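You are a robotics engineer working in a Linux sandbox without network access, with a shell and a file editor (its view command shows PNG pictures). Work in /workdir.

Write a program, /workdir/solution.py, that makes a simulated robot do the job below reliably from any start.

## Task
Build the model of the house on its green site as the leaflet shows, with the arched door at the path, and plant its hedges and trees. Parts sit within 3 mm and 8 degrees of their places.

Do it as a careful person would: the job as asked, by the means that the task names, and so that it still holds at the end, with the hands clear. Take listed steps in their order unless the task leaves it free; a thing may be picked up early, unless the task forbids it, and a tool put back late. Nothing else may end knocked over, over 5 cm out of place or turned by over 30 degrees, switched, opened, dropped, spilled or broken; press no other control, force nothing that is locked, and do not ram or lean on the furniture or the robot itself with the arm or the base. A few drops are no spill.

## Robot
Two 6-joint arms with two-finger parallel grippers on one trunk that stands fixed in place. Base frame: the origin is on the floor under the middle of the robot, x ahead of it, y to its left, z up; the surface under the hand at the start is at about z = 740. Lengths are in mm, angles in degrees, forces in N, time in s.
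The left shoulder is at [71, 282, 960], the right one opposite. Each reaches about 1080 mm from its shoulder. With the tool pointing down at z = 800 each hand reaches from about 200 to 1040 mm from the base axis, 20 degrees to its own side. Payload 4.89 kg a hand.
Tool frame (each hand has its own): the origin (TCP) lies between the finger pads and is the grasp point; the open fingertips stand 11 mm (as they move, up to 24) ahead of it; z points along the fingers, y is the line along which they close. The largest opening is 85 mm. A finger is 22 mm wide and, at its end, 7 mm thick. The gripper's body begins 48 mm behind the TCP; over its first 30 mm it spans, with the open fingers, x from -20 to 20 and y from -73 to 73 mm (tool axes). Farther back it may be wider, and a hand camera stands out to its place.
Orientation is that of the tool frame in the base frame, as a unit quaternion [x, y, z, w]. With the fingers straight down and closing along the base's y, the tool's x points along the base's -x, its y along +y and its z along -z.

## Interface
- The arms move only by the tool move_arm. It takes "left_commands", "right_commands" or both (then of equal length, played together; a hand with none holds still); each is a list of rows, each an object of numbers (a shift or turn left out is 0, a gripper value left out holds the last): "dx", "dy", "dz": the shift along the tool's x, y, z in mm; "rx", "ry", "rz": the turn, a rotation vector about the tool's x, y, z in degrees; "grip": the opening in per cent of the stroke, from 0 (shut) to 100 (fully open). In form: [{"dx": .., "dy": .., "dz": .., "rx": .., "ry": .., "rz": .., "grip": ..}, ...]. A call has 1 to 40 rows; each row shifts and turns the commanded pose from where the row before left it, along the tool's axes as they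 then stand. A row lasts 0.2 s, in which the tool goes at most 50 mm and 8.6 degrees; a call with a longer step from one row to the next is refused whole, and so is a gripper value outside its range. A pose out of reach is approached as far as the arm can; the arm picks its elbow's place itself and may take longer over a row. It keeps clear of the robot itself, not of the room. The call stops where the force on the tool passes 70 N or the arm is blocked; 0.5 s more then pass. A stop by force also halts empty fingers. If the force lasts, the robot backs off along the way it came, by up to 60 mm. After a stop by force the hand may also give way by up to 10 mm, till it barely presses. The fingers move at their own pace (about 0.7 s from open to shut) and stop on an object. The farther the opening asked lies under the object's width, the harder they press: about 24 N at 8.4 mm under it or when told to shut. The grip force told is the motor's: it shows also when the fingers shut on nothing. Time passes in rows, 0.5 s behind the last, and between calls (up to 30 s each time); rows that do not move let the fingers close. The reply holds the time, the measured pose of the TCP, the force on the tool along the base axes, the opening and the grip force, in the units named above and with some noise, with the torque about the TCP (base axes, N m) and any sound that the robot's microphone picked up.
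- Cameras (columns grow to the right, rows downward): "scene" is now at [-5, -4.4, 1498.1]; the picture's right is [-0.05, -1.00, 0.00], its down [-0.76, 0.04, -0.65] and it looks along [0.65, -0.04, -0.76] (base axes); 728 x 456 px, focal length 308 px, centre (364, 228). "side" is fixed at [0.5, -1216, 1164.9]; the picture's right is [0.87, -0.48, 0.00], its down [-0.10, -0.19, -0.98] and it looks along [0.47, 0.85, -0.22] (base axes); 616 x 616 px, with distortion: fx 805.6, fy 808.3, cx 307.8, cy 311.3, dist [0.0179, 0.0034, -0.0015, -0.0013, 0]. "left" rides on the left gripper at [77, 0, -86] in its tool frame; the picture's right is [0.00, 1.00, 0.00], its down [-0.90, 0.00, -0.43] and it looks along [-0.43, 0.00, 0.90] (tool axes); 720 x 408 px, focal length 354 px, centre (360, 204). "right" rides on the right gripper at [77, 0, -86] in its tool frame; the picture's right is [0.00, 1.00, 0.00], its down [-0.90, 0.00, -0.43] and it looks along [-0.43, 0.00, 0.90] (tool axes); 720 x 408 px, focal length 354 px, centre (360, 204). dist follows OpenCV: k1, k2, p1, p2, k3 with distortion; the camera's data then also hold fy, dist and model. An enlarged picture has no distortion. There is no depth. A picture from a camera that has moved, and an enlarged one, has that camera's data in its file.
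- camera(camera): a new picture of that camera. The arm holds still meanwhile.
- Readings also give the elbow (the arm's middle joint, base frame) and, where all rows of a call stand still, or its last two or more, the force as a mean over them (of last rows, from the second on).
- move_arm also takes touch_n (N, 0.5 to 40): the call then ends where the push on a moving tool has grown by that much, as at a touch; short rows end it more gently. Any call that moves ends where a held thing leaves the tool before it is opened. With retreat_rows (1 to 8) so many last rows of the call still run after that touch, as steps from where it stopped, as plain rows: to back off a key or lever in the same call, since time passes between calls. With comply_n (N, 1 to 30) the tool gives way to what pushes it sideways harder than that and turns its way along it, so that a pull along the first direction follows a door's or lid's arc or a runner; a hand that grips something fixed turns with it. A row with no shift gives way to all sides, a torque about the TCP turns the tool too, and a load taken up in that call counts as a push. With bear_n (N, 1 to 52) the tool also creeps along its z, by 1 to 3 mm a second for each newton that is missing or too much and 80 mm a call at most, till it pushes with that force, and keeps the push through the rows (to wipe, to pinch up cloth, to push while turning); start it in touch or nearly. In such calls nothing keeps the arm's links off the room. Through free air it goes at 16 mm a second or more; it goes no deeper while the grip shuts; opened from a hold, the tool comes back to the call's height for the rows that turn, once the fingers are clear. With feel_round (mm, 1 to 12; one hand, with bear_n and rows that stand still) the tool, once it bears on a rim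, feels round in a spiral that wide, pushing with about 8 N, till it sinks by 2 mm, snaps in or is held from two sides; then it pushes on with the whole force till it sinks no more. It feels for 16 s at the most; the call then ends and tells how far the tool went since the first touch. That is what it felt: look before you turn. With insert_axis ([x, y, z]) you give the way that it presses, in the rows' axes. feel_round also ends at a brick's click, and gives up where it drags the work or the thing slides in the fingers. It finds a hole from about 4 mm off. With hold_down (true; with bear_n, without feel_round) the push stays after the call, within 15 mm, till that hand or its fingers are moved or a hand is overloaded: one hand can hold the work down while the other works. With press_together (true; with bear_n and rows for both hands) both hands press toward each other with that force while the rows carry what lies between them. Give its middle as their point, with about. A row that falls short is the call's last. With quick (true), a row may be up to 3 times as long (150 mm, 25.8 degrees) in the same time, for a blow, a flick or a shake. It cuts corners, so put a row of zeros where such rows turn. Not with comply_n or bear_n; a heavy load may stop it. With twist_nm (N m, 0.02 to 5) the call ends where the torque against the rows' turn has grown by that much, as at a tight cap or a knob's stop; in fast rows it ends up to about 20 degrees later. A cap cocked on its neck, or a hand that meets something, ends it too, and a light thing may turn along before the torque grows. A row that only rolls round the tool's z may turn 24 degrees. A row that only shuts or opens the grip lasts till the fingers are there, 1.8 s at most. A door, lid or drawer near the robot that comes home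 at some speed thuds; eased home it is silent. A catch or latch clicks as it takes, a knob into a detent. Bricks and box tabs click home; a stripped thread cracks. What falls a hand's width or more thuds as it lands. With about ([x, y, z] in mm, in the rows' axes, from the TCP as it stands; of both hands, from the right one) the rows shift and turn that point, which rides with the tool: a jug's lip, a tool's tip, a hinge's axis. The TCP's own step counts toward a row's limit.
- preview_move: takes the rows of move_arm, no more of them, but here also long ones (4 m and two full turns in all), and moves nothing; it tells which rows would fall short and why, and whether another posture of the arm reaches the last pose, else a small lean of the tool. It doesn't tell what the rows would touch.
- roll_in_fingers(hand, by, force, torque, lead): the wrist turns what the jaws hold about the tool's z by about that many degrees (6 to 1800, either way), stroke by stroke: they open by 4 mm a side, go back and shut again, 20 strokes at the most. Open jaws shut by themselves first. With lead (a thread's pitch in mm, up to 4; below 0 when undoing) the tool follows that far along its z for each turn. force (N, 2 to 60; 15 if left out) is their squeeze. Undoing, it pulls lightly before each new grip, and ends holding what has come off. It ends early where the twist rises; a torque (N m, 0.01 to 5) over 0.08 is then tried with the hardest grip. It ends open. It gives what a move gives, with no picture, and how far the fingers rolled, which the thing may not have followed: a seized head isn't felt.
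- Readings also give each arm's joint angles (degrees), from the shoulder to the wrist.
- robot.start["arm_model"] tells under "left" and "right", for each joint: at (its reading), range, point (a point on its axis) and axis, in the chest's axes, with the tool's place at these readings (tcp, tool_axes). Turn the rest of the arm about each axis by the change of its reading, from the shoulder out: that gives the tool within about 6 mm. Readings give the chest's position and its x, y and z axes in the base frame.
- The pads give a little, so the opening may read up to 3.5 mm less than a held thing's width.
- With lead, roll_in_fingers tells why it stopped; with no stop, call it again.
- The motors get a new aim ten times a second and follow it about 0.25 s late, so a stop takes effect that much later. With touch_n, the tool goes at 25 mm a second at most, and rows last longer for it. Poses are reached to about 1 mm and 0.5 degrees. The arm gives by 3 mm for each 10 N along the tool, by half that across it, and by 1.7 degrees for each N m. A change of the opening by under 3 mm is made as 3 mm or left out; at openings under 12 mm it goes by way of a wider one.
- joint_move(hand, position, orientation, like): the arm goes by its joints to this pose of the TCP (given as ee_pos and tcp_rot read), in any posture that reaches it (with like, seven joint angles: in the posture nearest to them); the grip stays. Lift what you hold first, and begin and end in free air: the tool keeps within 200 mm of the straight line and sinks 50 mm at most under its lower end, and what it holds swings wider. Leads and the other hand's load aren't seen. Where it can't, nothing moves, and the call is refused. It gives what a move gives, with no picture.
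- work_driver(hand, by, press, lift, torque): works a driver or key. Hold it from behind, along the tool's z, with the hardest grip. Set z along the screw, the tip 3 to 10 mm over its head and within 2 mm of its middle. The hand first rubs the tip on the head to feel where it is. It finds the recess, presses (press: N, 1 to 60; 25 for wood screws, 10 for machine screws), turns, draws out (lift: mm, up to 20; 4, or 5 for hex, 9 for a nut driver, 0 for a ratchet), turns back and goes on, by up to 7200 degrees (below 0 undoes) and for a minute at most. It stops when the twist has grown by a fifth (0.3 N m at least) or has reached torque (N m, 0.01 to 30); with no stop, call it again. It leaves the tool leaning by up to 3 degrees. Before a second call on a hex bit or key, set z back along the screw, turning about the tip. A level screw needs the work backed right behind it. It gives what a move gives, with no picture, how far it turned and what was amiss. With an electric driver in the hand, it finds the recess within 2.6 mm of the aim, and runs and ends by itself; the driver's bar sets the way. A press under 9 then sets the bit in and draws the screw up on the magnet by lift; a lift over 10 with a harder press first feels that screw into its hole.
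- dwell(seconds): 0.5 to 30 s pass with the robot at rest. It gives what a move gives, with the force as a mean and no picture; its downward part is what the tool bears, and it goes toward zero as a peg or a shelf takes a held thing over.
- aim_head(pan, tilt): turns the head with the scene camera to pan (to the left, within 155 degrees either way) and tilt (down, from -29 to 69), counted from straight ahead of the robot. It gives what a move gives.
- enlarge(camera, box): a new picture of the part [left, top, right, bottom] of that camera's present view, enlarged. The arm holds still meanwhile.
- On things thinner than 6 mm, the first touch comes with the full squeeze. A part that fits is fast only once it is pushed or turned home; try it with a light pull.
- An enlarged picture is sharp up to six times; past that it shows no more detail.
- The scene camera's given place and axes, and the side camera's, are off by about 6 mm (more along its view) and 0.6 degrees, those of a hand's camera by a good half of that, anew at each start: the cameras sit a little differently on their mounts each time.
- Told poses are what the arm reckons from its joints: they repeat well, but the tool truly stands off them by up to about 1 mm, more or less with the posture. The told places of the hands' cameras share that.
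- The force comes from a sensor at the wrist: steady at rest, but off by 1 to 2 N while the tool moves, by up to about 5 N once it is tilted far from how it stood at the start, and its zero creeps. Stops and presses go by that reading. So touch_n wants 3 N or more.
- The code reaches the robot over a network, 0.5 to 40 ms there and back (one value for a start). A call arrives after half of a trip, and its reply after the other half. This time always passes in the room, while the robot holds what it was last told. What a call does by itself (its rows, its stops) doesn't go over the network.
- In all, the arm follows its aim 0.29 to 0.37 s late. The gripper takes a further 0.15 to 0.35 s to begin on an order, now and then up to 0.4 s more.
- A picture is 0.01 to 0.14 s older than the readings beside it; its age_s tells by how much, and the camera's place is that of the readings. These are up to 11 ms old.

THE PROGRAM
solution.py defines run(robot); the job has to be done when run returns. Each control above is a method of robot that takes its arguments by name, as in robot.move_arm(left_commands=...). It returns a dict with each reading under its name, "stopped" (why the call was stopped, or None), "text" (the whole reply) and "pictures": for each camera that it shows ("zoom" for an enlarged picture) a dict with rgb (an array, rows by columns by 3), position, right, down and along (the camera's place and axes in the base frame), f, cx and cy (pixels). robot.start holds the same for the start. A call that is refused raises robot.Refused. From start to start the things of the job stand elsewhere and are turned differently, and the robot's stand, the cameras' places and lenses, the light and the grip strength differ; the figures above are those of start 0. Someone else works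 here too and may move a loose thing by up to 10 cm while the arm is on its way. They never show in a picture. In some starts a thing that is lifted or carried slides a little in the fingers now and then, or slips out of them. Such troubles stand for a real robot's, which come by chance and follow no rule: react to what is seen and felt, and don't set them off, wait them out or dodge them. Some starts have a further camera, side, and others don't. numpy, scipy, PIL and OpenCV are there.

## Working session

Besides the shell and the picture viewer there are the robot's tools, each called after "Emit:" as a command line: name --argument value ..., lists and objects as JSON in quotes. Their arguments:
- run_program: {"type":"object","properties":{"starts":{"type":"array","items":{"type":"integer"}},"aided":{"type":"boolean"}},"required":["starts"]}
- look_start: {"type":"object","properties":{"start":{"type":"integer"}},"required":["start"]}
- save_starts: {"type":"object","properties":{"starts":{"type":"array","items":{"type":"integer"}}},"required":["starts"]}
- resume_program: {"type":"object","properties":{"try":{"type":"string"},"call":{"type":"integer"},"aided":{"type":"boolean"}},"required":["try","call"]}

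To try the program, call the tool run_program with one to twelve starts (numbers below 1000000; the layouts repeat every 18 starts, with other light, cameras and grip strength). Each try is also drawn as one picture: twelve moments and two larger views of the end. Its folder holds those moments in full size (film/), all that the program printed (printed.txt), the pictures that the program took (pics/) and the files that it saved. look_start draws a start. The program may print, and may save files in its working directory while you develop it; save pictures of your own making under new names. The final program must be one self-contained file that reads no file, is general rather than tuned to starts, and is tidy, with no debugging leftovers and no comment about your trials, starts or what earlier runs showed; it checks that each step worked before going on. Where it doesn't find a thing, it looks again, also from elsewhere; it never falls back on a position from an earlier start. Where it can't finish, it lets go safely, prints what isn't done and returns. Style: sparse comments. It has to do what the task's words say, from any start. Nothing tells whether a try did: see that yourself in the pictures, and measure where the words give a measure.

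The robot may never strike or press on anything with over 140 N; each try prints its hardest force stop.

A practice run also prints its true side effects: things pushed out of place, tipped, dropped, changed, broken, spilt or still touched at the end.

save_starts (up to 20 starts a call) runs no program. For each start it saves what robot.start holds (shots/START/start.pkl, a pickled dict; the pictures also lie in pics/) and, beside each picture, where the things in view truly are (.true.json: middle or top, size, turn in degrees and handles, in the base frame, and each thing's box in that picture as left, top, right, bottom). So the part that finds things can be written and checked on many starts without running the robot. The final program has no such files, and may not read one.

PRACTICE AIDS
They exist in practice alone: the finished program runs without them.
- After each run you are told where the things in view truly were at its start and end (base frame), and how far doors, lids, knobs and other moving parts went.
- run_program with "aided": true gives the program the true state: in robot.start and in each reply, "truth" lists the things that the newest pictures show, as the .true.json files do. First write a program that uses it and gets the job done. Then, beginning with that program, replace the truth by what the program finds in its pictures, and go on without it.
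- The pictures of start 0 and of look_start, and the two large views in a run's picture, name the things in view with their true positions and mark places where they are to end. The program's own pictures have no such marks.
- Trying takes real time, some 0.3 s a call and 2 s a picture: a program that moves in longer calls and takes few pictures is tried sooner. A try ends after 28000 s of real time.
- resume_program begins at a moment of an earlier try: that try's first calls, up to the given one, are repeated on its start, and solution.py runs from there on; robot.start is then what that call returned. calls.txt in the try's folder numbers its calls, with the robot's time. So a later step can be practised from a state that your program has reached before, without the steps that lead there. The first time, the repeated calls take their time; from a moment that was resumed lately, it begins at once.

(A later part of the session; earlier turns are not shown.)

```bash
cd /workdir; cat src/c_find.py src/d_arms.py
```

```text
# ---------------------------------------------------------------- finding things

def stiff(body, frame, deviations):
    """The stiffness for a fit in which the body strays by so much along and about a frame's axes."""
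    A = adjoint(inv(frame) @ body.world) / np.array(deviations, float)[:, None]
    return A.T @ A


def loose(body, deviations):
    """The stiffness for a fit in which the body's middle strays by so much along and about the base axes."""
    return stiff(body, shift(body.middle), deviations)


def facing(normals):
    return np.round(np.arctan2(normals[:, 1], normals[:, 0]) * 8 / np.pi).astype(int) % 8


def scan(view, body, spots, others=()):
    """How well the body matches the picture with its middle moved to each of the pixel spots."""
    _, uv, normals, _ = view.outline(body, others, 3.0, 0)
    dots, paints = view.skin(body, others)
    if len(uv) < 6:
        return np.zeros(len(spots))
    moves = np.round(spots - view.project(body.middle)).astype(np.int32)

    def mean(maps, points, layers):
        some = slice(None, None, len(points) // 70 + 1)
        u, v = (points[some, k].astype(np.int32) + moves[:, k, None] for k in (0, 1))
        seen = (u >= 0) & (v >= 0) & (u < view.size[0]) & (v < view.size[1])
        return (np.take(maps, (layers[some] * view.size[1] + v) * view.size[0] + u, mode='clip') * seen).mean(1)

    score = mean(view.ridges, uv, facing(normals))
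    for paint in set(paints):
        mine = dots[paints == paint]
        score += 0.6 * len(mine) / len(dots) * mean(view.likeness(paint), mine, np.zeros(len(mine), int))
    return score


def coarse(view, body):
    return view.near(body.middle, 32 / body.shape.radius)


def moved_to(view, body, spot):
    ray = view.rays(spot)
    return shift(view.eye + ray * view.f / view.scale(body.middle) - body.middle) @ body.world


def slide(view, body, within, others=()):
    """The pose to which the body has to slide across the picture, by so many mm at most, to match it best."""
    view = coarse(view, body)
    reach = int(within * view.scale(body.middle)) + 1
    moves = np.mgrid[-reach:reach + 1, -reach:reach + 1].reshape(2, -1).T
    spots = view.project(body.middle) + moves
    score = scan(view, body, spots, others) - 0.06 * np.linalg.norm(moves, axis=1) / reach
    return moved_to(view, body, spots[score.argmax()])


class Match:
    """How well a body agrees with pictures: the shares of its edges and colours that are there, and the edge length seen."""

    def __init__(self, body, views, others=()):
        edges, colours, self.length = [np.zeros(0)], [np.zeros(0)], 0.0
        for view in views:
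            view = view.near(body.middle, 1.6)
            _, uv, normals, _ = view.outline(body, others, 2.5, 0)
            edges.append(view.ridges[facing(normals), uv[:, 1].astype(int), uv[:, 0].astype(int)])
            self.length = max(self.length, 2.5 * len(uv) / view.scale(body.middle))
            dots, paints = view.skin(body, others)
            for paint in set(paints):
                colours.append(view.sample(view.likeness(paint), dots[paints == paint]))
        edges, colours = np.concatenate(edges), np.concatenate(colours)
        self.edges = edges.mean() if len(edges) > 8 else 0.0
        self.colours = colours.mean() if len(colours) > 2 else 0.5
        self.quality = 0.7 * self.edges + 0.3 * self.colours - max(0, 0.45 - self.colours)

    @property
    def evidence(self):
        return (self.quality - 0.5) * self.length ** 0.5


def refine(body, views, others=(), deviations=(6, 6, 1.5, 2, 2, 8)):
    """Fits a free-standing body to the pictures, coarsely first."""
    views = [v for v in views if v.shows(body)]
    stiffness = {body: loose(body, deviations)}
    fit([(coarse(v, body), body) for v in views], stiffness, others, (3,), 3.0)
    fit([(v.near(body.middle, 2), body) for v in views], stiffness, others, (4, 2.5))
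    return Match(body, views, others)


def resting(view, shape, R, spot, floor, bodies=()):
    """The pose, turned by R and seen at the spot, in which the shape lies on the floor level or on a broad body."""
    rise = -apply(R, shape.hull - shape.middle)[:, 2].min()
    point = view.ground(spot, floor + rise)
    if bodies:
        points = view.ground(spot, floor + rise + np.arange(170, -15, -2.0)[:, None])
        under = hidden(points - Z * rise, point + Z * 1e5, [body for body in bodies if body.shape.radius > 90], 0)
        point = points[under.argmax()] if under.any() else point
    return placed(R, point - apply(R, shape.middle))


def search(view, kind, downs, floor, bodies, region, most=10):
    """Likely poses of a kind in a picture, with one of some directions down; region tells for points whether it may be there."""
    shape, anyhow, centre = kind.shape, downs is kind.any_way, view.ground(view.size / 2, floor)
    view = view.near(centre, (24 if anyhow else 32) / shape.radius)
    spots = np.mgrid[1:view.size[0]:2, 1:view.size[1]:2].reshape(2, -1).T
    points = view.ground(spots, floor + 25)
    size = max(3, int(shape.radius * view.scale(centre)))
    colour = view.likeness(shape.colour).copy()
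    for body in bodies:
        if body.shape.colour == shape.colour:
            cv2.fillConvexPoly(colour, cv2.convexHull(view.project(apply(body.world, body.shape.hull)).astype(np.int32)), 0.1)
    colour = cv2.blur(colour, (size, size))[spots[:, 1], spots[:, 0]]
    busy = cv2.blur(view.ridges.max(0), (2 * size, 2 * size))[spots[:, 1], spots[:, 0]]
    promise = np.where(region(points) & (colour > 0.12), colour * np.minimum(busy, 0.4), 0)
    promise[hidden(points, view.eye, view.covers)] = 0
    cell, found = np.inf if anyhow else max(0.07 * view.f, 0.6 * size), []
    for _ in range(8):
        if promise.max() < 0.03:
            break
        anchor = spots[promise.argmax()]
        near = np.abs(spots - anchor).max(1) <= cell
        some = spots[np.argsort(-promise * near)[:min(1200, np.count_nonzero(promise * near))]]
        promise[near] = 0
        for down in downs:
            upright = abs(down[2]) > 0.99
            for yaw in np.arange(0, 360 / kind.order if upright else 360, 9 if anyhow else 7.5) if kind.order or not upright else [0]:
                R = turn(Z, yaw) @ align(down, -Z)
                score = scan(view, Body(shape, resting(view, shape, R, anchor, floor)), some)
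                found.append((score.max(), R, anchor, some[score.argmax()]))
    poses = []
    for _, R, anchor, spot in sorted(found, key=lambda f: -f[0])[:40 * most]:
        R = align(view.rays(anchor), view.rays(spot)) @ R if anyhow else R
        if len(poses) < most and all(np.abs(spot - s).max() > size / 3 or kind.miss(R, Q)[1] > 25 for Q, s in poses):
            poses.append((R, spot))
    return [resting(view, shape, R, spot, floor, bodies) for R, spot in poses]


def lined_up(body, view, views):
    """The match and the pose of the body where, along its ray of one view, the other views agree best."""
    ray = view.eye - body.middle
    moves = np.arange(-60, 120, 2.5)[:, None] * unit(ray)
    smalls = [coarse(other, body) for other in views if other is not view]
    score = sum(scan(small, body, small.project(body.middle + moves)) for small in smalls)
    return score.max(), shift(moves[score.argmax()]) @ body.world


def settled(kind, poses, views, others, deviations=(6, 6, 4, 8, 8, 8), doubt=None):
    """The poses fitted to the pictures, as (match, part) pairs with the most telling first."""
    pairs = []
    for T in poses:
        part = Part(kind, T)
        match = refine(part, views, others, deviations)
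        match.quality -= doubt(part, others) if doubt else 0
        pairs.append((match, part))
    return sorted(pairs, key=lambda pair: -pair[0].evidence)


def best_twin(match, part, views, others, doubt=None):
    """Of a fitted part and the poses that are easily taken for it, the one that the pictures bear out best."""
    kind = part.kind
    pairs = [(match, part)] + settled(kind, [part.T @ twin for twin in kind.twins], views, others, (4, 4, 4, 5, 5, 5), doubt)
    return max(pairs, key=lambda pair: pair[0].quality + sharpness(pair[1], views, others))


def slipped(views, body, tool, rolls, others, most=5):
    """The poses that match the pictures best among those that a held body can slide or swing to between the pads."""
    moves = corners(np.arange(-14, 15, 2), (0,), np.arange(-14, 15, 2)) - 6 * unit(tool[2, :3] * (1, 0, 1))
    moves, pivot = moves @ tool[:3, :3].T, tool @ shift(0, 0, 10)
    views, found = [view.near(body.middle, 1.2) for view in views], []
    for swing, roll in itertools.product(range(-36, 37, 3), rolls):
        T = pivot @ turn(Y, swing) @ turn(X, roll) @ inv(pivot) @ body.world
        seen = []
        for view in views:
            points, _, normals, _ = view.outline(Body(body.shape, T), others, 4.0, 0)
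            uv = view.project(apply(T, points) + moves[:, None])
            u, v = np.clip(uv, 0, view.size - 1).astype(int).transpose(2, 0, 1)
            seen.append(view.ridges[facing(normals), v, u] * view.inside(uv))
        seen = np.hstack(seen)
        score = seen.sum(1) / (seen.shape[1] + 10) - np.linalg.norm(moves, axis=1) / 500 - np.hypot(swing, roll) / 600
        found += [(score[k], shift(moves[k]) @ T) for k in np.argsort(-score)[:8]]
    poses = []
    for _, T in sorted(found, key=lambda pair: -pair[0]):
        if len(poses) < most and all(apart(body.shape, T, other) > 4.5 for other in poses):
            poses.append(T)
    return poses


def apart(shape, A, B):
    return np.linalg.norm(apply(A, shape.hull) - apply(B, shape.hull), axis=1).max()


def sharpness(body, views, others):
    """The share of the body's edges that lie right on edges of the pictures."""
    hits = [np.zeros(4)]
    for view in views:
        view = view.near(body.middle, 2.6)
        _, uv, normals, _ = view.outline(body, others, 2.5, 0)
        if len(uv):
            offsets, strength = view.steps(uv, normals, 2)
            clear = view.ridges[facing(normals), uv[:, 1].astype(int), uv[:, 0].astype(int)]
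            hits.append((np.exp(-offsets ** 2 / 2).max(1) + clear) / 2)
    return np.concatenate(hits).mean()


# ---------------------------------------------------------------- the arms

class Trouble(Exception):
    """A step did not go as it should."""


class Dropped(Trouble):
    def __init__(self, part):
        super().__init__('it slipped out of the fingers')
        self.part = part


def between(A, B, s, spin=0.0):
    """The pose a share s of the way from A to B; spin adds whole turns about the tool's z."""
    lean = align(A[:3, 2], B[:3, 2])
    roll = heading(A[:3, :3].T @ lean[:3, :3].T @ B[:3, 0])
    T = untwist(twist(lean) * s) @ A @ turn(Z, (roll + spin) * s)
    return placed(T, A[:3, 3] + s * (B[:3, 3] - A[:3, 3]))


def line(A, B, step=45.0, swing=7.5, spin=0.0):
    far, turned = gap(A, B)
    if spin:
        turned = 360 - turned + 2 * angle(A[:3, 2], B[:3, 2])
    count = int(max(far / step, turned / swing)) + 1
    return [between(A, B, (k + 1) / count, spin) for k in range(count)]


@lru_cache(None)
def link(length, radius):
    return Shape().solid([apply(turn(Z, a), (radius, 0, z)) for a in range(0, 360, 45) for z in (-radius, length + radius)])


class Arm:
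    def __init__(self, robot, side):
        self.robot, self.side = robot, side
        self.read(robot.start)
        self.aim = self.pose
        model = robot.start['arm_model'][side]
        chest = np.array(robot.start['chest axes'], float)
        self.live = [k for k, (low, high) in enumerate(model['range']) if high > low]
        self.limits = np.array(model['range'], float)[self.live]
        self.points = np.array(model['point'], float)[self.live] @ chest + robot.start['chest position']
        self.axes = unit(np.array(model['axis'], float)[self.live] @ chest)
        self.zero, self.zero_pose = self.joints, self.pose
        self.outward = np.sign(self.points[0, 1])
        self.home = shift(self.points[0] + [290, 270 * self.outward, 110]) @ DOWN
        self.load = self.hold = None  # the part in the fingers, and the tool's pose on it

    def read(self, reply):
        self.reply = reply
        self.pose = shift(reply[self.side + '_ee_pos'])
        self.pose[:3, :3] = Rotation.from_quat(reply[self.side + '_tcp_rot']).as_matrix()
        self.force = np.array(reply[self.side + '_force'], float)
        self.width = reply[self.side + '_gripper_width']

    @property
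    def joints(self):
        return np.array(self.reply[self.side + '_joint angles'], float)[self.live]

    def forward(self, joints):
        T, points, axes = np.eye(4), [], []
        for point, axis, change in zip(self.points, self.axes, joints - self.zero):
            points.append(apply(T, point))
            axes.append(T[:3, :3] @ axis)
            step = turn(axis, change)
            T = T @ placed(step, point - step[:3, :3] @ point)
        return T @ self.zero_pose, np.array(points), np.array(axes)

    def bodies(self, grow=0.0):
        _, points, axes = self.forward(self.joints)
        elbow = points[2] + axes[2] * (axes[2] @ (points[1] - points[2]))
        points = [points[1], elbow, *points[2:]]
        links = [Body(link(round(np.linalg.norm(b - a)), radius), placed(align(Z, b - a), a))
                 for a, b, radius in zip(points, points[1:], (65, 75, 55, 55, 55))]
        return links + [Body(gripper(round(self.width), grow), self.pose)]

    def trace(self, joints, poses, margin):
        """The joint angles at the end of a run of poses, or None where the arm cannot follow; the last joint is unbounded."""
        for goal in poses:
            for _ in range(12):
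                T, points, axes = self.forward(joints)
                miss = np.r_[(goal[:3, 3] - T[:3, 3]) / 300, np.radians(twist(goal @ inv(T))[3:])]
                if np.abs(miss).max() < 0.002:
                    break
                J = np.c_[np.cross(axes, T[:3, 3] - points) / 300, axes].T
                joints = joints + np.degrees(np.clip(np.linalg.solve(J.T @ J + 1e-4 * np.eye(6), J.T @ miss), -0.4, 0.4))
            else:
                return None
            room = np.minimum(joints - self.limits[:, 0], self.limits[:, 1] - joints)
            if room[:-1].min() < margin or np.linalg.norm(np.cross(axes[3], axes[5])) < 0.3:
                return None
        return joints

    def reaches(self, T, obstacles=()):
        """Whether the tool can work at T, with the wrist clear of the obstacles."""
        joints = self.trace(self.zero, line(self.zero_pose, T, 250, 60), 14)
        if joints is None or abs((joints[-1] + 180) % 360 - 180) > self.limits[-1, 1] - 7:
            return False
        _, points, _ = self.forward(joints)
        wrist = np.vstack([np.linspace(a, b, 4) for a, b in zip(points[2:], points[3:])])
        return all(body.shape.distance(apply(inv(body.world), wrist), 70) >= 70 for body in obstacles)

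    def way(self, start, joints, goal, step=45.0):
        """Poses from start to goal that keep the wrist within its stops, and the joint angles at the end."""
        roll = heading(start[:3, :3].T @ align(goal[:3, 2], start[:3, 2])[:3, :3] @ goal[:3, 0])
        for spin in (0, -360 * np.sign(roll)):
            poses = line(start, goal, step, spin=spin)
            end = self.trace(joints, poses[3::4] + poses[-1:], 6)
            if end is not None and abs(end[-1]) < self.limits[-1, 1] - 1:
                return poses, end
        raise Trouble('out of reach')

    def send(self, poses, rest=0, **options):
        """Runs through the poses, one a row; tells whether the arm got to the end."""
        rows = []
        for A, B in zip([self.aim] + poses, poses):
            rows.append(dict(zip(('dx', 'dy', 'dz', 'rx', 'ry', 'rz'), twist(inv(A) @ B).tolist())))
        rows += [{}] * rest
        for k in range(0, len(rows), 40):
            self.read(self.robot.move_arm(**{self.side + '_commands': rows[k:k + 40]}, **options))
            self.aim = (poses[:k + 40] or [self.aim])[-1]
            far, turned = gap(self.pose, self.aim)
            why = self.reply['stopped'] or ''
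            short = bool(why) or far > 6 or turned > 3
            if short:
                self.aim = self.pose
            if self.load:
                self.load.T = self.pose @ inv(self.hold)
                if self.width < 2 or 'left the tool' in why:
                    part, self.load = self.load, None
                    raise Dropped(part)
            if 'passed its limit' in why:
                raise Trouble('the hand ran into something')
            if short:
                return False
        return True

    def go(self, *goals, step=45.0):
        """Moves through free air, with a pause at each goal, and takes out the drift of the aim."""
        poses, joints, start = [], self.joints, self.aim
        for goal in goals:
            if max(gap(start, goal)) > 0.2:
                more, joints = self.way(start, joints, goal, step)
                poses, start = poses + more + [goal] * 2, goal
        if not self.send(poses):
            raise Trouble('stopped on the way')
        self.aim = between(self.aim, self.pose, 0.75)

    def feel(self, goal, force=5.0, step=4.0):
        """Moves straight toward a pose; tells whether something was touched first."""
        return not self.send(line(self.aim, goal, step, 2), touch_n=force)

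    def grip(self, opening):
        self.read(self.robot.move_arm(**{self.side + '_commands': [{'grip': float(np.clip(opening / 0.85, 0, 100))}, {}]}))


class Eye:
    """A camera, on a hand or on the head."""

    def __init__(self, robot, arm=None):
        self.robot, self.arm, self.name = robot, arm, arm.side if arm else 'scene'
        self.mount, self.play = Mount(), (0.8, 0.2) if arm else (0.3, 0.03)
        self.lens = View(robot.start['pictures'][self.name], self.mount)
        self.parked = None  # how the camera stands off its told pose while the arm is parked

    @property
    def view(self):
        """The camera's geometry as it stands now."""
        if self.arm:
            self.lens.slack.T = self.arm.pose @ CAMERA
        return self.lens

    def whole(self, covers):
        picture = self.robot.camera(camera=self.name)['pictures'][self.name]
        self.lens = View(picture, self.mount)
        return View(picture, self.mount, covers, self.play)

    def closeup(self, point, width, covers):
        view = self.view
        half = view.size / 2 * np.clip(width * view.scale(point) / view.size[0], 1 / 6, 1)
        middle = np.clip(view.project(point), half, view.size - half)
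        box = np.r_[middle - half, middle + half].round(1).tolist()
        view = View(self.robot.enlarge(camera=self.name, box=box)['pictures']['zoom'], self.mount, covers, self.play)
        if self.parked is not None and gap(self.arm.pose, self.arm.home)[0] < 10:
            view.slack.anchor = view.slack.T = view.slack.T @ self.parked
            view.play = view.play / 2
        return view


def looking_at(point, far, yaw, pitch):
    """The tool pose whose camera looks at a point, toward yaw and by pitch off the vertical."""
    T = turn(Z, yaw) @ turn(Y, 25.5 - pitch) @ DOWN
    return placed(T, point - apply(T @ CAMERA, Z * far))
```

```bash
cd /workdir; cat src/e_plan.py src/f_bench.py
```

```text
# ---------------------------------------------------------------- choosing a grip

Grip = namedtuple('Grip', 'T width cost family')
Stance = namedtuple('Stance', 'cost T opening')
Plan = namedtuple('Plan', 'cost arm grip stance')

MOST_TILT = 62
STANDOFF = 60


@lru_cache(None)
def grips(kind):
    """Every tool pose, in the part's frame, that pinches it; deep grips cost least."""
    out, body = [], [Body(kind.shape)]
    choices = itertools.product(kind.pinches, (1, -1) if kind.order == 1 else (1,), range(-180, 180, 15))
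    for family, ((point, axis, width, cost), flip, lean) in enumerate(choices):
        z, R = apply(turn(axis, lean), X if axis is Z else -Z), np.eye(4)
        R[:3, :3] = np.c_[np.cross(axis * flip, z), axis * flip, z]
        for reach, shallow in ((14, 0), (10, 1), (7, 2.5), (4.5, 4.5), (1.7, 7)):
            T = placed(R, point + z * (reach - tip(width)))
            if clearance(gripper(width + 5), T, body, 2) > 1:
                out.append(Grip(T, width, cost + shallow, family))
    return out


def tilt(T):
    return angle(T[:3, 2], -Z)


def backed(T, by=STANDOFF):
    return T @ shift(0, 0, -by)


def room(T, width, opening, bodies):
    """The least gap round the hand as it comes to T open, shuts there and lifts."""
    least = clearance(gripper(width), T, bodies, 6)
    for pose in [backed(T, d) for d in (0, 20, 40, STANDOFF)] + [shift(0, 0, d) @ T for d in (20, 50) if tilt(T) > 5]:
        if least > 0.6:
            least = clearance(gripper(opening), pose, bodies, least)
    return least


def postures(kind, T):
    """The poses that look like T; a round part is first rolled so that its y lies level."""
    if not kind.order and abs(T[2, 2]) < 0.995:
        T = T @ turn(Z, heading(T[2, :2]))
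    return [T @ S for S in kind.alike]


class Spot:
    """A pose at which a part is taken or set down, among obstacles.

    margins: how much wider than the part the fingers may open there; extra: a further cost of (arm, hold, width, tool pose).
    """

    def __init__(self, kind, T, bodies, margins, extra=None):
        self.kind, self.poses, self.bodies, self.margins, self.extra = kind, postures(kind, T), bodies, margins, extra

    def lean(self, hold):
        """The least cost of the tool's tilt."""
        least = np.degrees(np.arccos(np.clip(max(-T[2, :3] @ hold[:3, 2] for T in self.poses), -1, 1)))
        return (least / 15) ** 2 if least < MOST_TILT else np.inf

    def stance(self, arm, hold, width, budget, facing_way):
        """The cheapest tool pose to work at with a hold, and the opening to use there."""
        def effort(T):
            return (tilt(T) / 15) ** 2 + angle(T[:3, 0], facing_way) * np.linalg.norm(facing_way) / 300

        best = None
        for T in sorted((pose @ hold for pose in self.poses), key=effort):
            if effort(T) >= budget:
                break
            if tilt(T) > MOST_TILT:
                continue
            free, opening = 0.6, None
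            for margin in self.margins:
                wide = min(85, width + margin)
                least = min(room(T, width, wide, self.bodies), (wide - width) * 0.6)
                if least < free:
                    break
                free, opening = least + 0.01, wide
            cost = effort(T) + (6 - free) ** 2 / 3
            if opening and cost < budget and all(arm.reaches(P, self.bodies) for P in (T, shift(0, 0, 50) @ backed(T))):
                cost += self.extra(arm, hold, width, T) if self.extra else 0
                if cost < budget:
                    best, budget = Stance(cost - 0.3, T, opening), cost - 0.3
        return best

    def plans(self, arm, facing_way, most=14):
        """The cheapest grips that an arm can use here, no two of a family."""
        found = {}
        for grip in sorted(grips(self.kind), key=lambda grip: grip.cost + self.lean(grip.T)):
            if len(found) < most and grip.family not in found and self.lean(grip.T) < np.inf:
                if stance := self.stance(arm, grip.T, grip.width, 60, facing_way):
                    found[grip.family] = Plan(grip.cost + stance.cost + strain(arm, stance.T), arm, grip, stance)
        return sorted(found.values(), key=lambda plan: plan.cost)


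def strain(arm, T):
    return np.linalg.norm(T[:3, 3] - arm.points[0]) / 100


def direct_plan(arms, start, goal):
    """The best arm and grip to take a part from one spot to another."""
    options = []
    for grip, arm in itertools.product(grips(start.kind), arms):
        base, later = grip.cost + strain(arm, start.poses[0]), goal.lean(grip.T)
        options.append((base + start.lean(grip.T) + later, base, later, arm, grip))
    best = Plan(65, None, None, None)
    for bound, base, later, arm, grip in sorted(options, key=lambda option: option[0]):
        if bound >= best.cost:
            break
        pick = start.stance(arm, grip.T, grip.width, best.cost - base - later, 3 * arm.aim[:3, 0])
        place = pick and goal.stance(arm, grip.T, grip.width, best.cost - base - pick.cost, -X)
        if place:
            best = Plan(base + pick.cost + place.cost, arm, grip, pick)
    return best if best.arm else None


def meeting(shape, hands, points, bodies):
    """The lowest pose of a part at which two hands, given as (arm, hold, opening), can both hold it."""
    a, b = (hold[:3, 2] for _, hold, _ in hands)
    R = align(a - b, -Y * hands[0][0].outward)
    down = apply(R, a + b + 0.01 * hands[0][1][:3, 0])
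    R = turn(Y, 180 - np.degrees(np.arctan2(down[0], down[2]))) @ R
    turns = [turn(Z, yaw) @ turn(Y, lean) @ turn(X, roll) @ R for lean in (0, -30, 30, -60, 90, -90, 180) for yaw in (0, 25, -25) for roll in (0, 20, -20)]
    middle = points.mean(0)

    def reached(T, obstacles):
        return all(tilt(T @ hold) < 100 and arm.reaches(backed(T @ hold, d), obstacles) for arm, hold, _ in hands for d in (0, STANDOFF))
    turns = list(itertools.islice((Q for Q in turns if reached(placed(Q, middle), ())), 4))
    for point, Q in itertools.product(points, turns):
        T = placed(Q, point - apply(Q, shape.middle))
        tools = [(gripper(opening), backed(T @ hold, d)) for _, hold, opening in hands for d in (0, STANDOFF)]
        if all(clearance(body, pose, bodies, 18) >= 18 for body, pose in [(shape, T)] + tools) and reached(T, bodies):
            return T


def relay(giver, hold, width, offers, kind, points, bodies):
    """The cheapest of the other arm's plans whose grip it can take from the giver; its stance is that of the meeting."""
    def clear(moving, opening, still, shut):
        return all(clearance(gripper(opening), backed(moving, d), [Body(gripper(shut), still)], 6) >= 6 for d in (0, 20, 40, STANDOFF))

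    tries = 0
    for offer, S in itertools.product(offers, kind.alike):
        take, opening, letting = S @ offer.grip.T, min(85, offer.grip.width + 16), min(85, width + 12)
        if tries < 3 and angle(take[:3, 2], hold[:3, 2]) > 55 and clear(take, opening, hold, width) and clear(hold, letting, take, offer.grip.width):
            tries += 1
            T = meeting(kind.shape, [(giver, hold, letting), (offer.arm, take, opening)], points, bodies)
            if T is not None:
                return Plan(offer.cost, offer.arm, offer.grip._replace(T=take), Stance(0, T @ take, opening))


def corner_first(kind, end, side, deep, along, across, pitch, roll):
    """A square foot's pose over its socket, pivoting about one corner that is so deep in and so far past the rim's corner."""
    corner = np.multiply((*kind.foot, 0), (end, side, 0)) / 2
    return shift(corner + (end * along, side * across, kind.depth)) @ turn(Y, end * pitch) @ turn(X, -side * roll) @ shift(-corner - Z * deep)


# ---------------------------------------------------------------- the bench: what is where

TABLE_HEIGHT = 740
SURE = 0.7


class Bench:
    """The robot's picture of the table, and its ways to bring that up to date."""

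    def __init__(self, robot):
        self.robot = robot
        self.arms = [Arm(robot, 'left'), Arm(robot, 'right')]
        self.head = Eye(robot)
        self.eyes = {arm: Eye(robot, arm) for arm in self.arms}
        self.site = Part(SITE, np.eye(4))
        self.tray = Body(tray_shape(), parent=self.site)
        self.table = Body(Shape().solid(corners((-450, 550), (-900, 900), (TABLE - 30, TABLE))), parent=self.site)
        self.easel = Part(EASEL, np.eye(4))
        self.parts, self.lost, self.mistakes = [], [], []

    def at(self, *point):
        return apply(self.site.T, point)

    def things(self, but=None):
        return [body for body in (self.site, self.tray, self.table, self.easel, *self.parts) if body is not but]

    def covers(self):
        return [body for arm in self.arms for body in arm.bodies(3.0)]

    def other(self, arm):
        return self.arms[arm is self.arms[0]]

    def travel(self, arm, goal):
        """Takes the hand and its load to a pose, no higher than it must to pass over everything."""
        shapes = [(gripper(round(arm.width)), np.eye(4))] + ([(arm.load.shape, inv(arm.hold))] if arm.load else [])
        bodies, start = self.things(arm.load) + self.other(arm).bodies()[-2:], arm.aim
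        need = min(16, 3 + gap(start, goal)[0] / 3 + gap(start, goal)[1])
        for share, top in itertools.product((0, 0.3), min(start[2, 3], goal[2, 3]) + np.arange(0, 330, 15)):
            stops = [(start, 60), (between(start, goal, share), 330), (between(start, goal, 1 - share), 330), (goal, 60)]
            route = [shift(0, 0, np.clip(top - T[2, 3], 0, most)) @ T for T, most in (stops if share else stops[1:3])]
            try:
                poses, joints = route[:1], arm.way(start, arm.joints, route[0])[1]
                for A, B in zip(route, route[1:]):
                    more, joints = arm.way(A, joints, B, 20)
                    poses += more
            except Trouble:
                continue
            if all(clearance(shape, T @ offset, bodies, need) >= need for T in poses for shape, offset in shapes):
                return arm.go(*route, goal, step=35 if arm.load else 45)
        raise Trouble('there is no free way')

    def park(self, arm):
        """Takes a hand to the side, from where its camera watches the site."""
        if gap(arm.aim, arm.home)[0] > 5:
            self.travel(arm, arm.home)
        if arm.width < 80 and not arm.load:
            arm.grip(85)

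    def register(self, views):
        """Lines the pictures up with the site."""
        for view, (scale, reaches) in itertools.product(views, ((1.0, (4, 2.5)), (2.6, (2.5,)))):
            small = view.near(view.ground(view.size / 2, self.at(0, 0, 0)[2]), scale)
            fit([(small, self.site), (small, self.tray)], {view.slack: view.play}, self.things(), reaches)
        return views

    def views_of(self, point, width, arm=None, own=True):
        """Close pictures of a point from the head, from the parked hand and from the working hand."""
        covers, views = self.covers(), []
        for eye in [self.head] + [self.eyes[a] for a in self.arms if a is not arm]:
            if eye.view.inside(eye.view.project(point), 10):
                views.append(eye.closeup(point, width, covers))
        if arm and own:
            views.append(self.eyes[arm].whole(covers))
        return self.register(views)

    def find_site(self):
        pan, tilt_down = self.robot.start['head pan, tilt']
        for aside in (0, 25, -25):
            if aside:
                self.robot.aim_head(pan=pan + aside, tilt=tilt_down)
            view = self.head.whole(self.covers())
            poses = search(view, SITE, [-Z], TABLE_HEIGHT + BOARD - TABLE, (), lambda p: np.hypot(*p.T[:2]) < 1200, 6)
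            for _, site in settled(SITE, poses, [view], (), (20, 20, 3, 0.5, 0.5, 5))[:2]:
                near = self.head.closeup(site.middle, 560, view.covers)
                match, site = settled(SITE, [site.T, site.T @ SITE.twins[0]], [near], (), (20, 20, 3, 0.5, 0.5, 5))[0]
                if match.quality > SURE:
                    self.site.T = placed(turn(Z, heading(site.T[:3, 0])), site.T[:3, 3])
                    return near
        raise Trouble('the site is not to be seen')

    def find_easel(self):
        view = self.head.closeup(self.at(170, 0, 80), 900, self.covers())
        poses = search(view, EASEL, [-Z], self.at(0, 0, TABLE)[2], (), lambda p: apply(inv(self.site.T), p)[:, 0] > 90, 5)
        guess = self.site.T @ shift(100, 0, TABLE)
        poses += [slide(view, Body(EASEL.shape, guess @ turn(Z, a)), 120) for a in range(-15, 16, 5)]
        match, easel = settled(EASEL, poses, [view], [self.site], (30, 30, 1, 0.5, 0.5, 8))[0]
        self.easel.T = easel.T if match.edges > 0.6 else guess

    def sight(self, view):
        """Moves a picture's camera freely till the site fits; tells what share of its edges do."""
        told, tried = view.slack.anchor, []
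        view.slack.T, view.slack.anchor = told, None
        for T in (told, self.site.T @ inv(slide(view, self.site, 35)) @ told):
            view.slack.T = T
            for scale, reaches in ((0.5, (6, 4, 2.5)), (2.6, (4, 2.5))):
                result = fit([(view.near(self.site.middle, scale), self.site)], {view.slack: (10, 10, 15, 2, 2, 2)}, (), reaches)
            tried.append((result.share(), view.slack.T))
        (share, view.slack.T), view.slack.anchor = max(tried, key=lambda pair: pair[0]), told
        return share

    def calibrate(self):
        """Finds the site, and how each camera truly sits, from views of the site from many sides."""
        for arm in self.arms:
            arm.go(shift(0, 0, max(0, arm.home[2, 3] - arm.aim[2, 3])) @ arm.aim, arm.home)
        views = [self.find_site()]
        self.find_easel()
        for arm in self.arms:
            for yaw, pitch in ((-90, 32), (-20, 48), (-20, 12), (60, 25)):
                poses = (looking_at(self.site.middle, 310, (s * yaw - 50 + 50 * s) * arm.outward, pitch) for s in np.linspace(1, 0, 11))
                pose = next((T for T in poses if arm.reaches(T) and clearance(gripper(85), T, self.things(), 20) >= 20), None)
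                if pose is not None:
                    self.travel(arm, pose)
                    views.append(self.eyes[arm].whole(self.covers()))
            arm.home = looking_at(self.at(-20, 0, 40), 620, -72 * arm.outward, 58)
            self.park(arm)
        for _ in range(2):
            shares = [self.sight(view) for view in views]
            good = [view for view, share in zip(views, shares) if share > 0.85 * max(shares)]
            free = {self.site: (20, 20, 20, 0.02, 0.02, 3), **{view.slack: view.play / 2 for view in good}}
            free.update({view.mount: (4, 4, 6, 0.5, 0.5, 0.5) for view in good})
            fit([(view, self.site) for view in good], free, (), (2.5, 2.5))
        for eye in (self.head, *self.eyes.values()):
            tones = []
            for view in (view for view in good if view.mount is eye.mount):
                uv, paints = view.skin(self.site)
                tones.append(view.sample(view.tones, uv[paints == 'white']))
            if not tones:
                raise Trouble('a camera does not show the site')
            eye.mount.white = np.median(np.vstack(tones), 0)[:2]
        pairs = [(view, body) for view in self.overview() for body in (self.site, self.tray)]
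        fit(pairs, {self.head.mount: (4, 4, 6, 0.5, 0.5, 0.5)}, self.things(), (5, 3, 2.5))
        for eye in self.eyes.values():
            view = eye.closeup(self.site.middle, 620, self.covers())
            self.sight(view)
            self.register([view])
            eye.parked = inv(view.slack.anchor) @ view.slack.T

    def overview(self):
        return [self.head.closeup(self.at(-115, y, 0), 620, self.covers()) for y in (290, 0, -310)]

    def slots(self, kind):
        """The poses of a kind in the stands and racks."""
        if kind.foot:
            spots = [(x, y, -19, a) for x, y, length in STANDS if length == kind.foot[0] for a in (-90, 90)[:3 - kind.order]]
        else:
            spots = [(x, y, -18.2, 0) for x, y in (COLUMN_HOLES if kind is COLUMN else RACK_HOLES)] * (not kind.order)
        return [self.site.T @ shift(x, y, z) @ turn(Z, a) for x, y, z, a in spots]

    def doubt(self, part, others):
        """How unlikely a pose is because the part would stick in other things or float, or was seen there in error before."""
        kind = part.kind
        socketed = any(kind.miss(part.T, T)[0] < 5 for T in self.slots(kind))
        parts = [body for body in others if body in self.parts and not (socketed and body.kind in (CANOPY, ROOF))]
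        free = 0 if socketed else clearance(part.shape, part.T, others, 25)
        known = any(kind is other and max(kind.miss(T, part.T)) < 10 for other, T in self.mistakes)
        return 0.25 * (clearance(part.shape, part.T, parts, 0) < -2.6) + 0.02 * max(0, -free - 2) + 0.015 * max(0, free - 4) + 0.1 * known

    def on_table(self, points):
        x, y, _ = apply(inv(self.site.T), points).T
        behind = apply(inv(self.easel.T), points)
        return (np.abs(x + 60) < 320) & (np.abs(y) < 640) & ((behind[:, 0] < 30) | (np.abs(behind[:, 1]) > 215))

    def look_for(self, kind, views, searched, region, ways, bar):
        """Takes note of the missing parts of a kind that the pictures show well enough; ways lists sets of directions down."""
        others, poses, floor = self.things(), [], self.at(0, 0, BOARD)[2]
        for view, downs in itertools.product(searched, ways):
            if downs is kind.any_way:
                found = [lined_up(Body(kind.shape, T), view, views) for T in search(view, kind, downs, floor, others, region, 25)]
                poses += [T for _, T in sorted(found, key=lambda pair: -pair[0])[:8]]
            else:
                poses += search(view, kind, downs, floor, others, region, 5)
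        for match, part in settled(kind, poses, views, others, doubt=self.doubt)[:8]:
            if self.missing(kind) and match.quality > bar - 0.1 and self.doubt(part, self.things()) < 0.2:
                match, part = best_twin(match, part, views, self.things(), self.doubt)
                if match.quality > bar and match.edges > SURE:
                    self.parts.append(part)

    def missing(self, kind):
        return sum(step[0] is kind for step in LEAFLET) - sum(part.kind is kind for part in self.parts)

    def covered(self, part):
        """Whether the part is built in, under others."""
        return False

    def survey(self, hands):
        """Looks over the table: forgets the parts that are no longer where they were and finds those not known."""
        for arm in self.arms:
            self.park(arm)
        views = self.overview()
        for arm in self.arms if hands else ():
            for x, y in ((-130, 40), (-90, 320)):
                self.travel(arm, looking_at(self.at(x, y * arm.outward, BOARD), 400, 0, 20))
                views.append(self.eyes[arm].whole(self.covers()))
            self.park(arm)
        self.register(views)
        for part in [part for part in self.parts if not self.covered(part)]:
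            match = settled(part.kind, [part.T], views, self.things(part), (1, 1, 1, 1, 1, 1))[0][0]
            if match.length > 60 and match.quality < SURE - 0.08:
                self.lose(part)
        kinds = sorted(dict.fromkeys(step[0] for step in LEAFLET), key=lambda kind: -kind.shape.radius)
        slots = [Part(kind, T) for kind in kinds for T in self.slots(kind)]
        for x in sorted({round(part.T[0, 3]) for part in slots}):
            row = [pair for part in slots if round(part.T[0, 3]) == x and self.missing(part.kind)
                   for pair in settled(part.kind, [part.T], views, self.things(), (0.5, 0.5, 0.3, 1, 1, 0.3))]
            for match, part in sorted(row, key=lambda pair: -pair[0].quality):
                if self.missing(part.kind) and match.quality - self.doubt(part, self.things()) > SURE + 0.06:
                    self.parts.append(part)
        for usual, kind in itertools.product((True, False), kinds):
            if self.missing(kind):
                rests = kind.rests[:1 if kind.order else 2] if usual else kind.rests
                self.look_for(kind, views, views, self.on_table, [rests], SURE + (0.12 if usual else 0.05))

    def lose(self, part):
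        self.parts.remove(part)
        self.lost.append((part.kind, part.middle))

    def hunt(self, kind, point):
        """Looks from several sides for a part that may lie any way up near a point."""
        point = np.r_[point[:2], self.at(0, 0, 0)[2]]
        for arm in self.arms:
            self.park(arm)
        views = self.views_of(point, 480)
        arm = min(self.arms, key=lambda arm: strain(arm, shift(point)))
        for choices in ([(0, 8), (0, 20), (0, 35)], [(yaw * arm.outward, 35) for yaw in (-90, 90, -45)]):
            pose = next((T for T in (looking_at(point, 380, *choice) for choice in choices) if arm.reaches(T, self.things())), None)
            if pose is not None:
                self.travel(arm, pose)
                views += self.register([self.eyes[arm].whole(self.covers())])
        self.park(arm)

        def nearby(points):
            return np.linalg.norm((points - point)[:, :2], axis=1) < 190
        self.look_for(kind, views, views[:1] + views[-2:], nearby, [kind.rests], SURE + 0.16)
        if self.missing(kind):
            self.look_for(kind, views, views[:1] + views[-2:], nearby, [kind.rests, kind.any_way], SURE + 0.02)

    def inspect(self, part, arm):
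        """Measures a loose part from close by, and follows it if it has been moved a little."""
        kind, others = part.kind, self.things(part)
        views = self.views_of(part.middle, 330, arm)
        poses = [part.T] + [slide(view, part, within, others) for view in (views[0], views[-1]) for within in (14, 110)]
        poses = [T for k, T in enumerate(poses) if all(apart(part.shape, T, other) > 2 for other in poses[:k])]
        match, best = best_twin(*settled(kind, poses, views, others, (4, 4, 4, 5, 5, 5), self.doubt)[0], views, others, self.doubt)
        if match.quality < SURE + (-0.04 if max(kind.miss(best.T, part.T)) < 5 else 0.06):
            self.lose(part)
            raise Trouble('it is not where it was')
        part.T = kind.nearest(best.T, part.T)

    def measure(self, part, poses, frame, deviations, support, views):
        """Fits a part, and what it is to stand on, to close pictures; the first of the poses is the likeliest."""
        others, tried = self.things(part), []
        for T in poses:
            body = Body(part.shape, T)
            for scale, reaches in ((1.0, (3,)), (2.6, (4, 2.5))):
                fit([(view.near(body.middle, scale), body) for view in views], {body: stiff(body, frame, deviations)}, others, reaches)
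            tried.append((sharpness(body, views, others) - min(0.03, apart(part.shape, body.T, poses[0]) / 150), body.T))
        part.T = part.kind.nearest(max(tried, key=lambda pair: pair[0])[1], poses[0])
        free = {part: stiff(part, frame, deviations), **{view.slack: view.play for view in views}}
        if support is not self.site:
            free[support] = (1.5, 1.5, 0.7, 0.3, 0.3, 1)
        for reaches in ((4,), (2.5,)):
            pairs = [(view.near(part.middle, 2.6), body) for view in views for body in {part, self.site, support}]
            fit(pairs, free, self.things(), reaches)
        return Match(part, views, others)

    def measure_load(self, arm, support, hoped=()):
        """Finds out how the part sits in the fingers."""
        part = arm.load
        part.T = arm.pose @ inv(arm.hold)
        views = self.views_of(apply(part.T, Z * 15), 300, arm)
        rolls, deviations = ((0,), (3, 0.8, 3, 0.5, 3, 0.5)) if part.kind.order else ((-4, 0, 4), (3, 0.8, 3, 3, 3, 3))
        poses = [part.T, *hoped] + slipped(views, part, arm.pose, rolls, self.things(part))
        if self.measure(part, poses, arm.pose, deviations, support, views).edges < 0.55:
            raise Trouble('it cannot be made out in the hand')
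        arm.hold = inv(part.T) @ arm.pose
```

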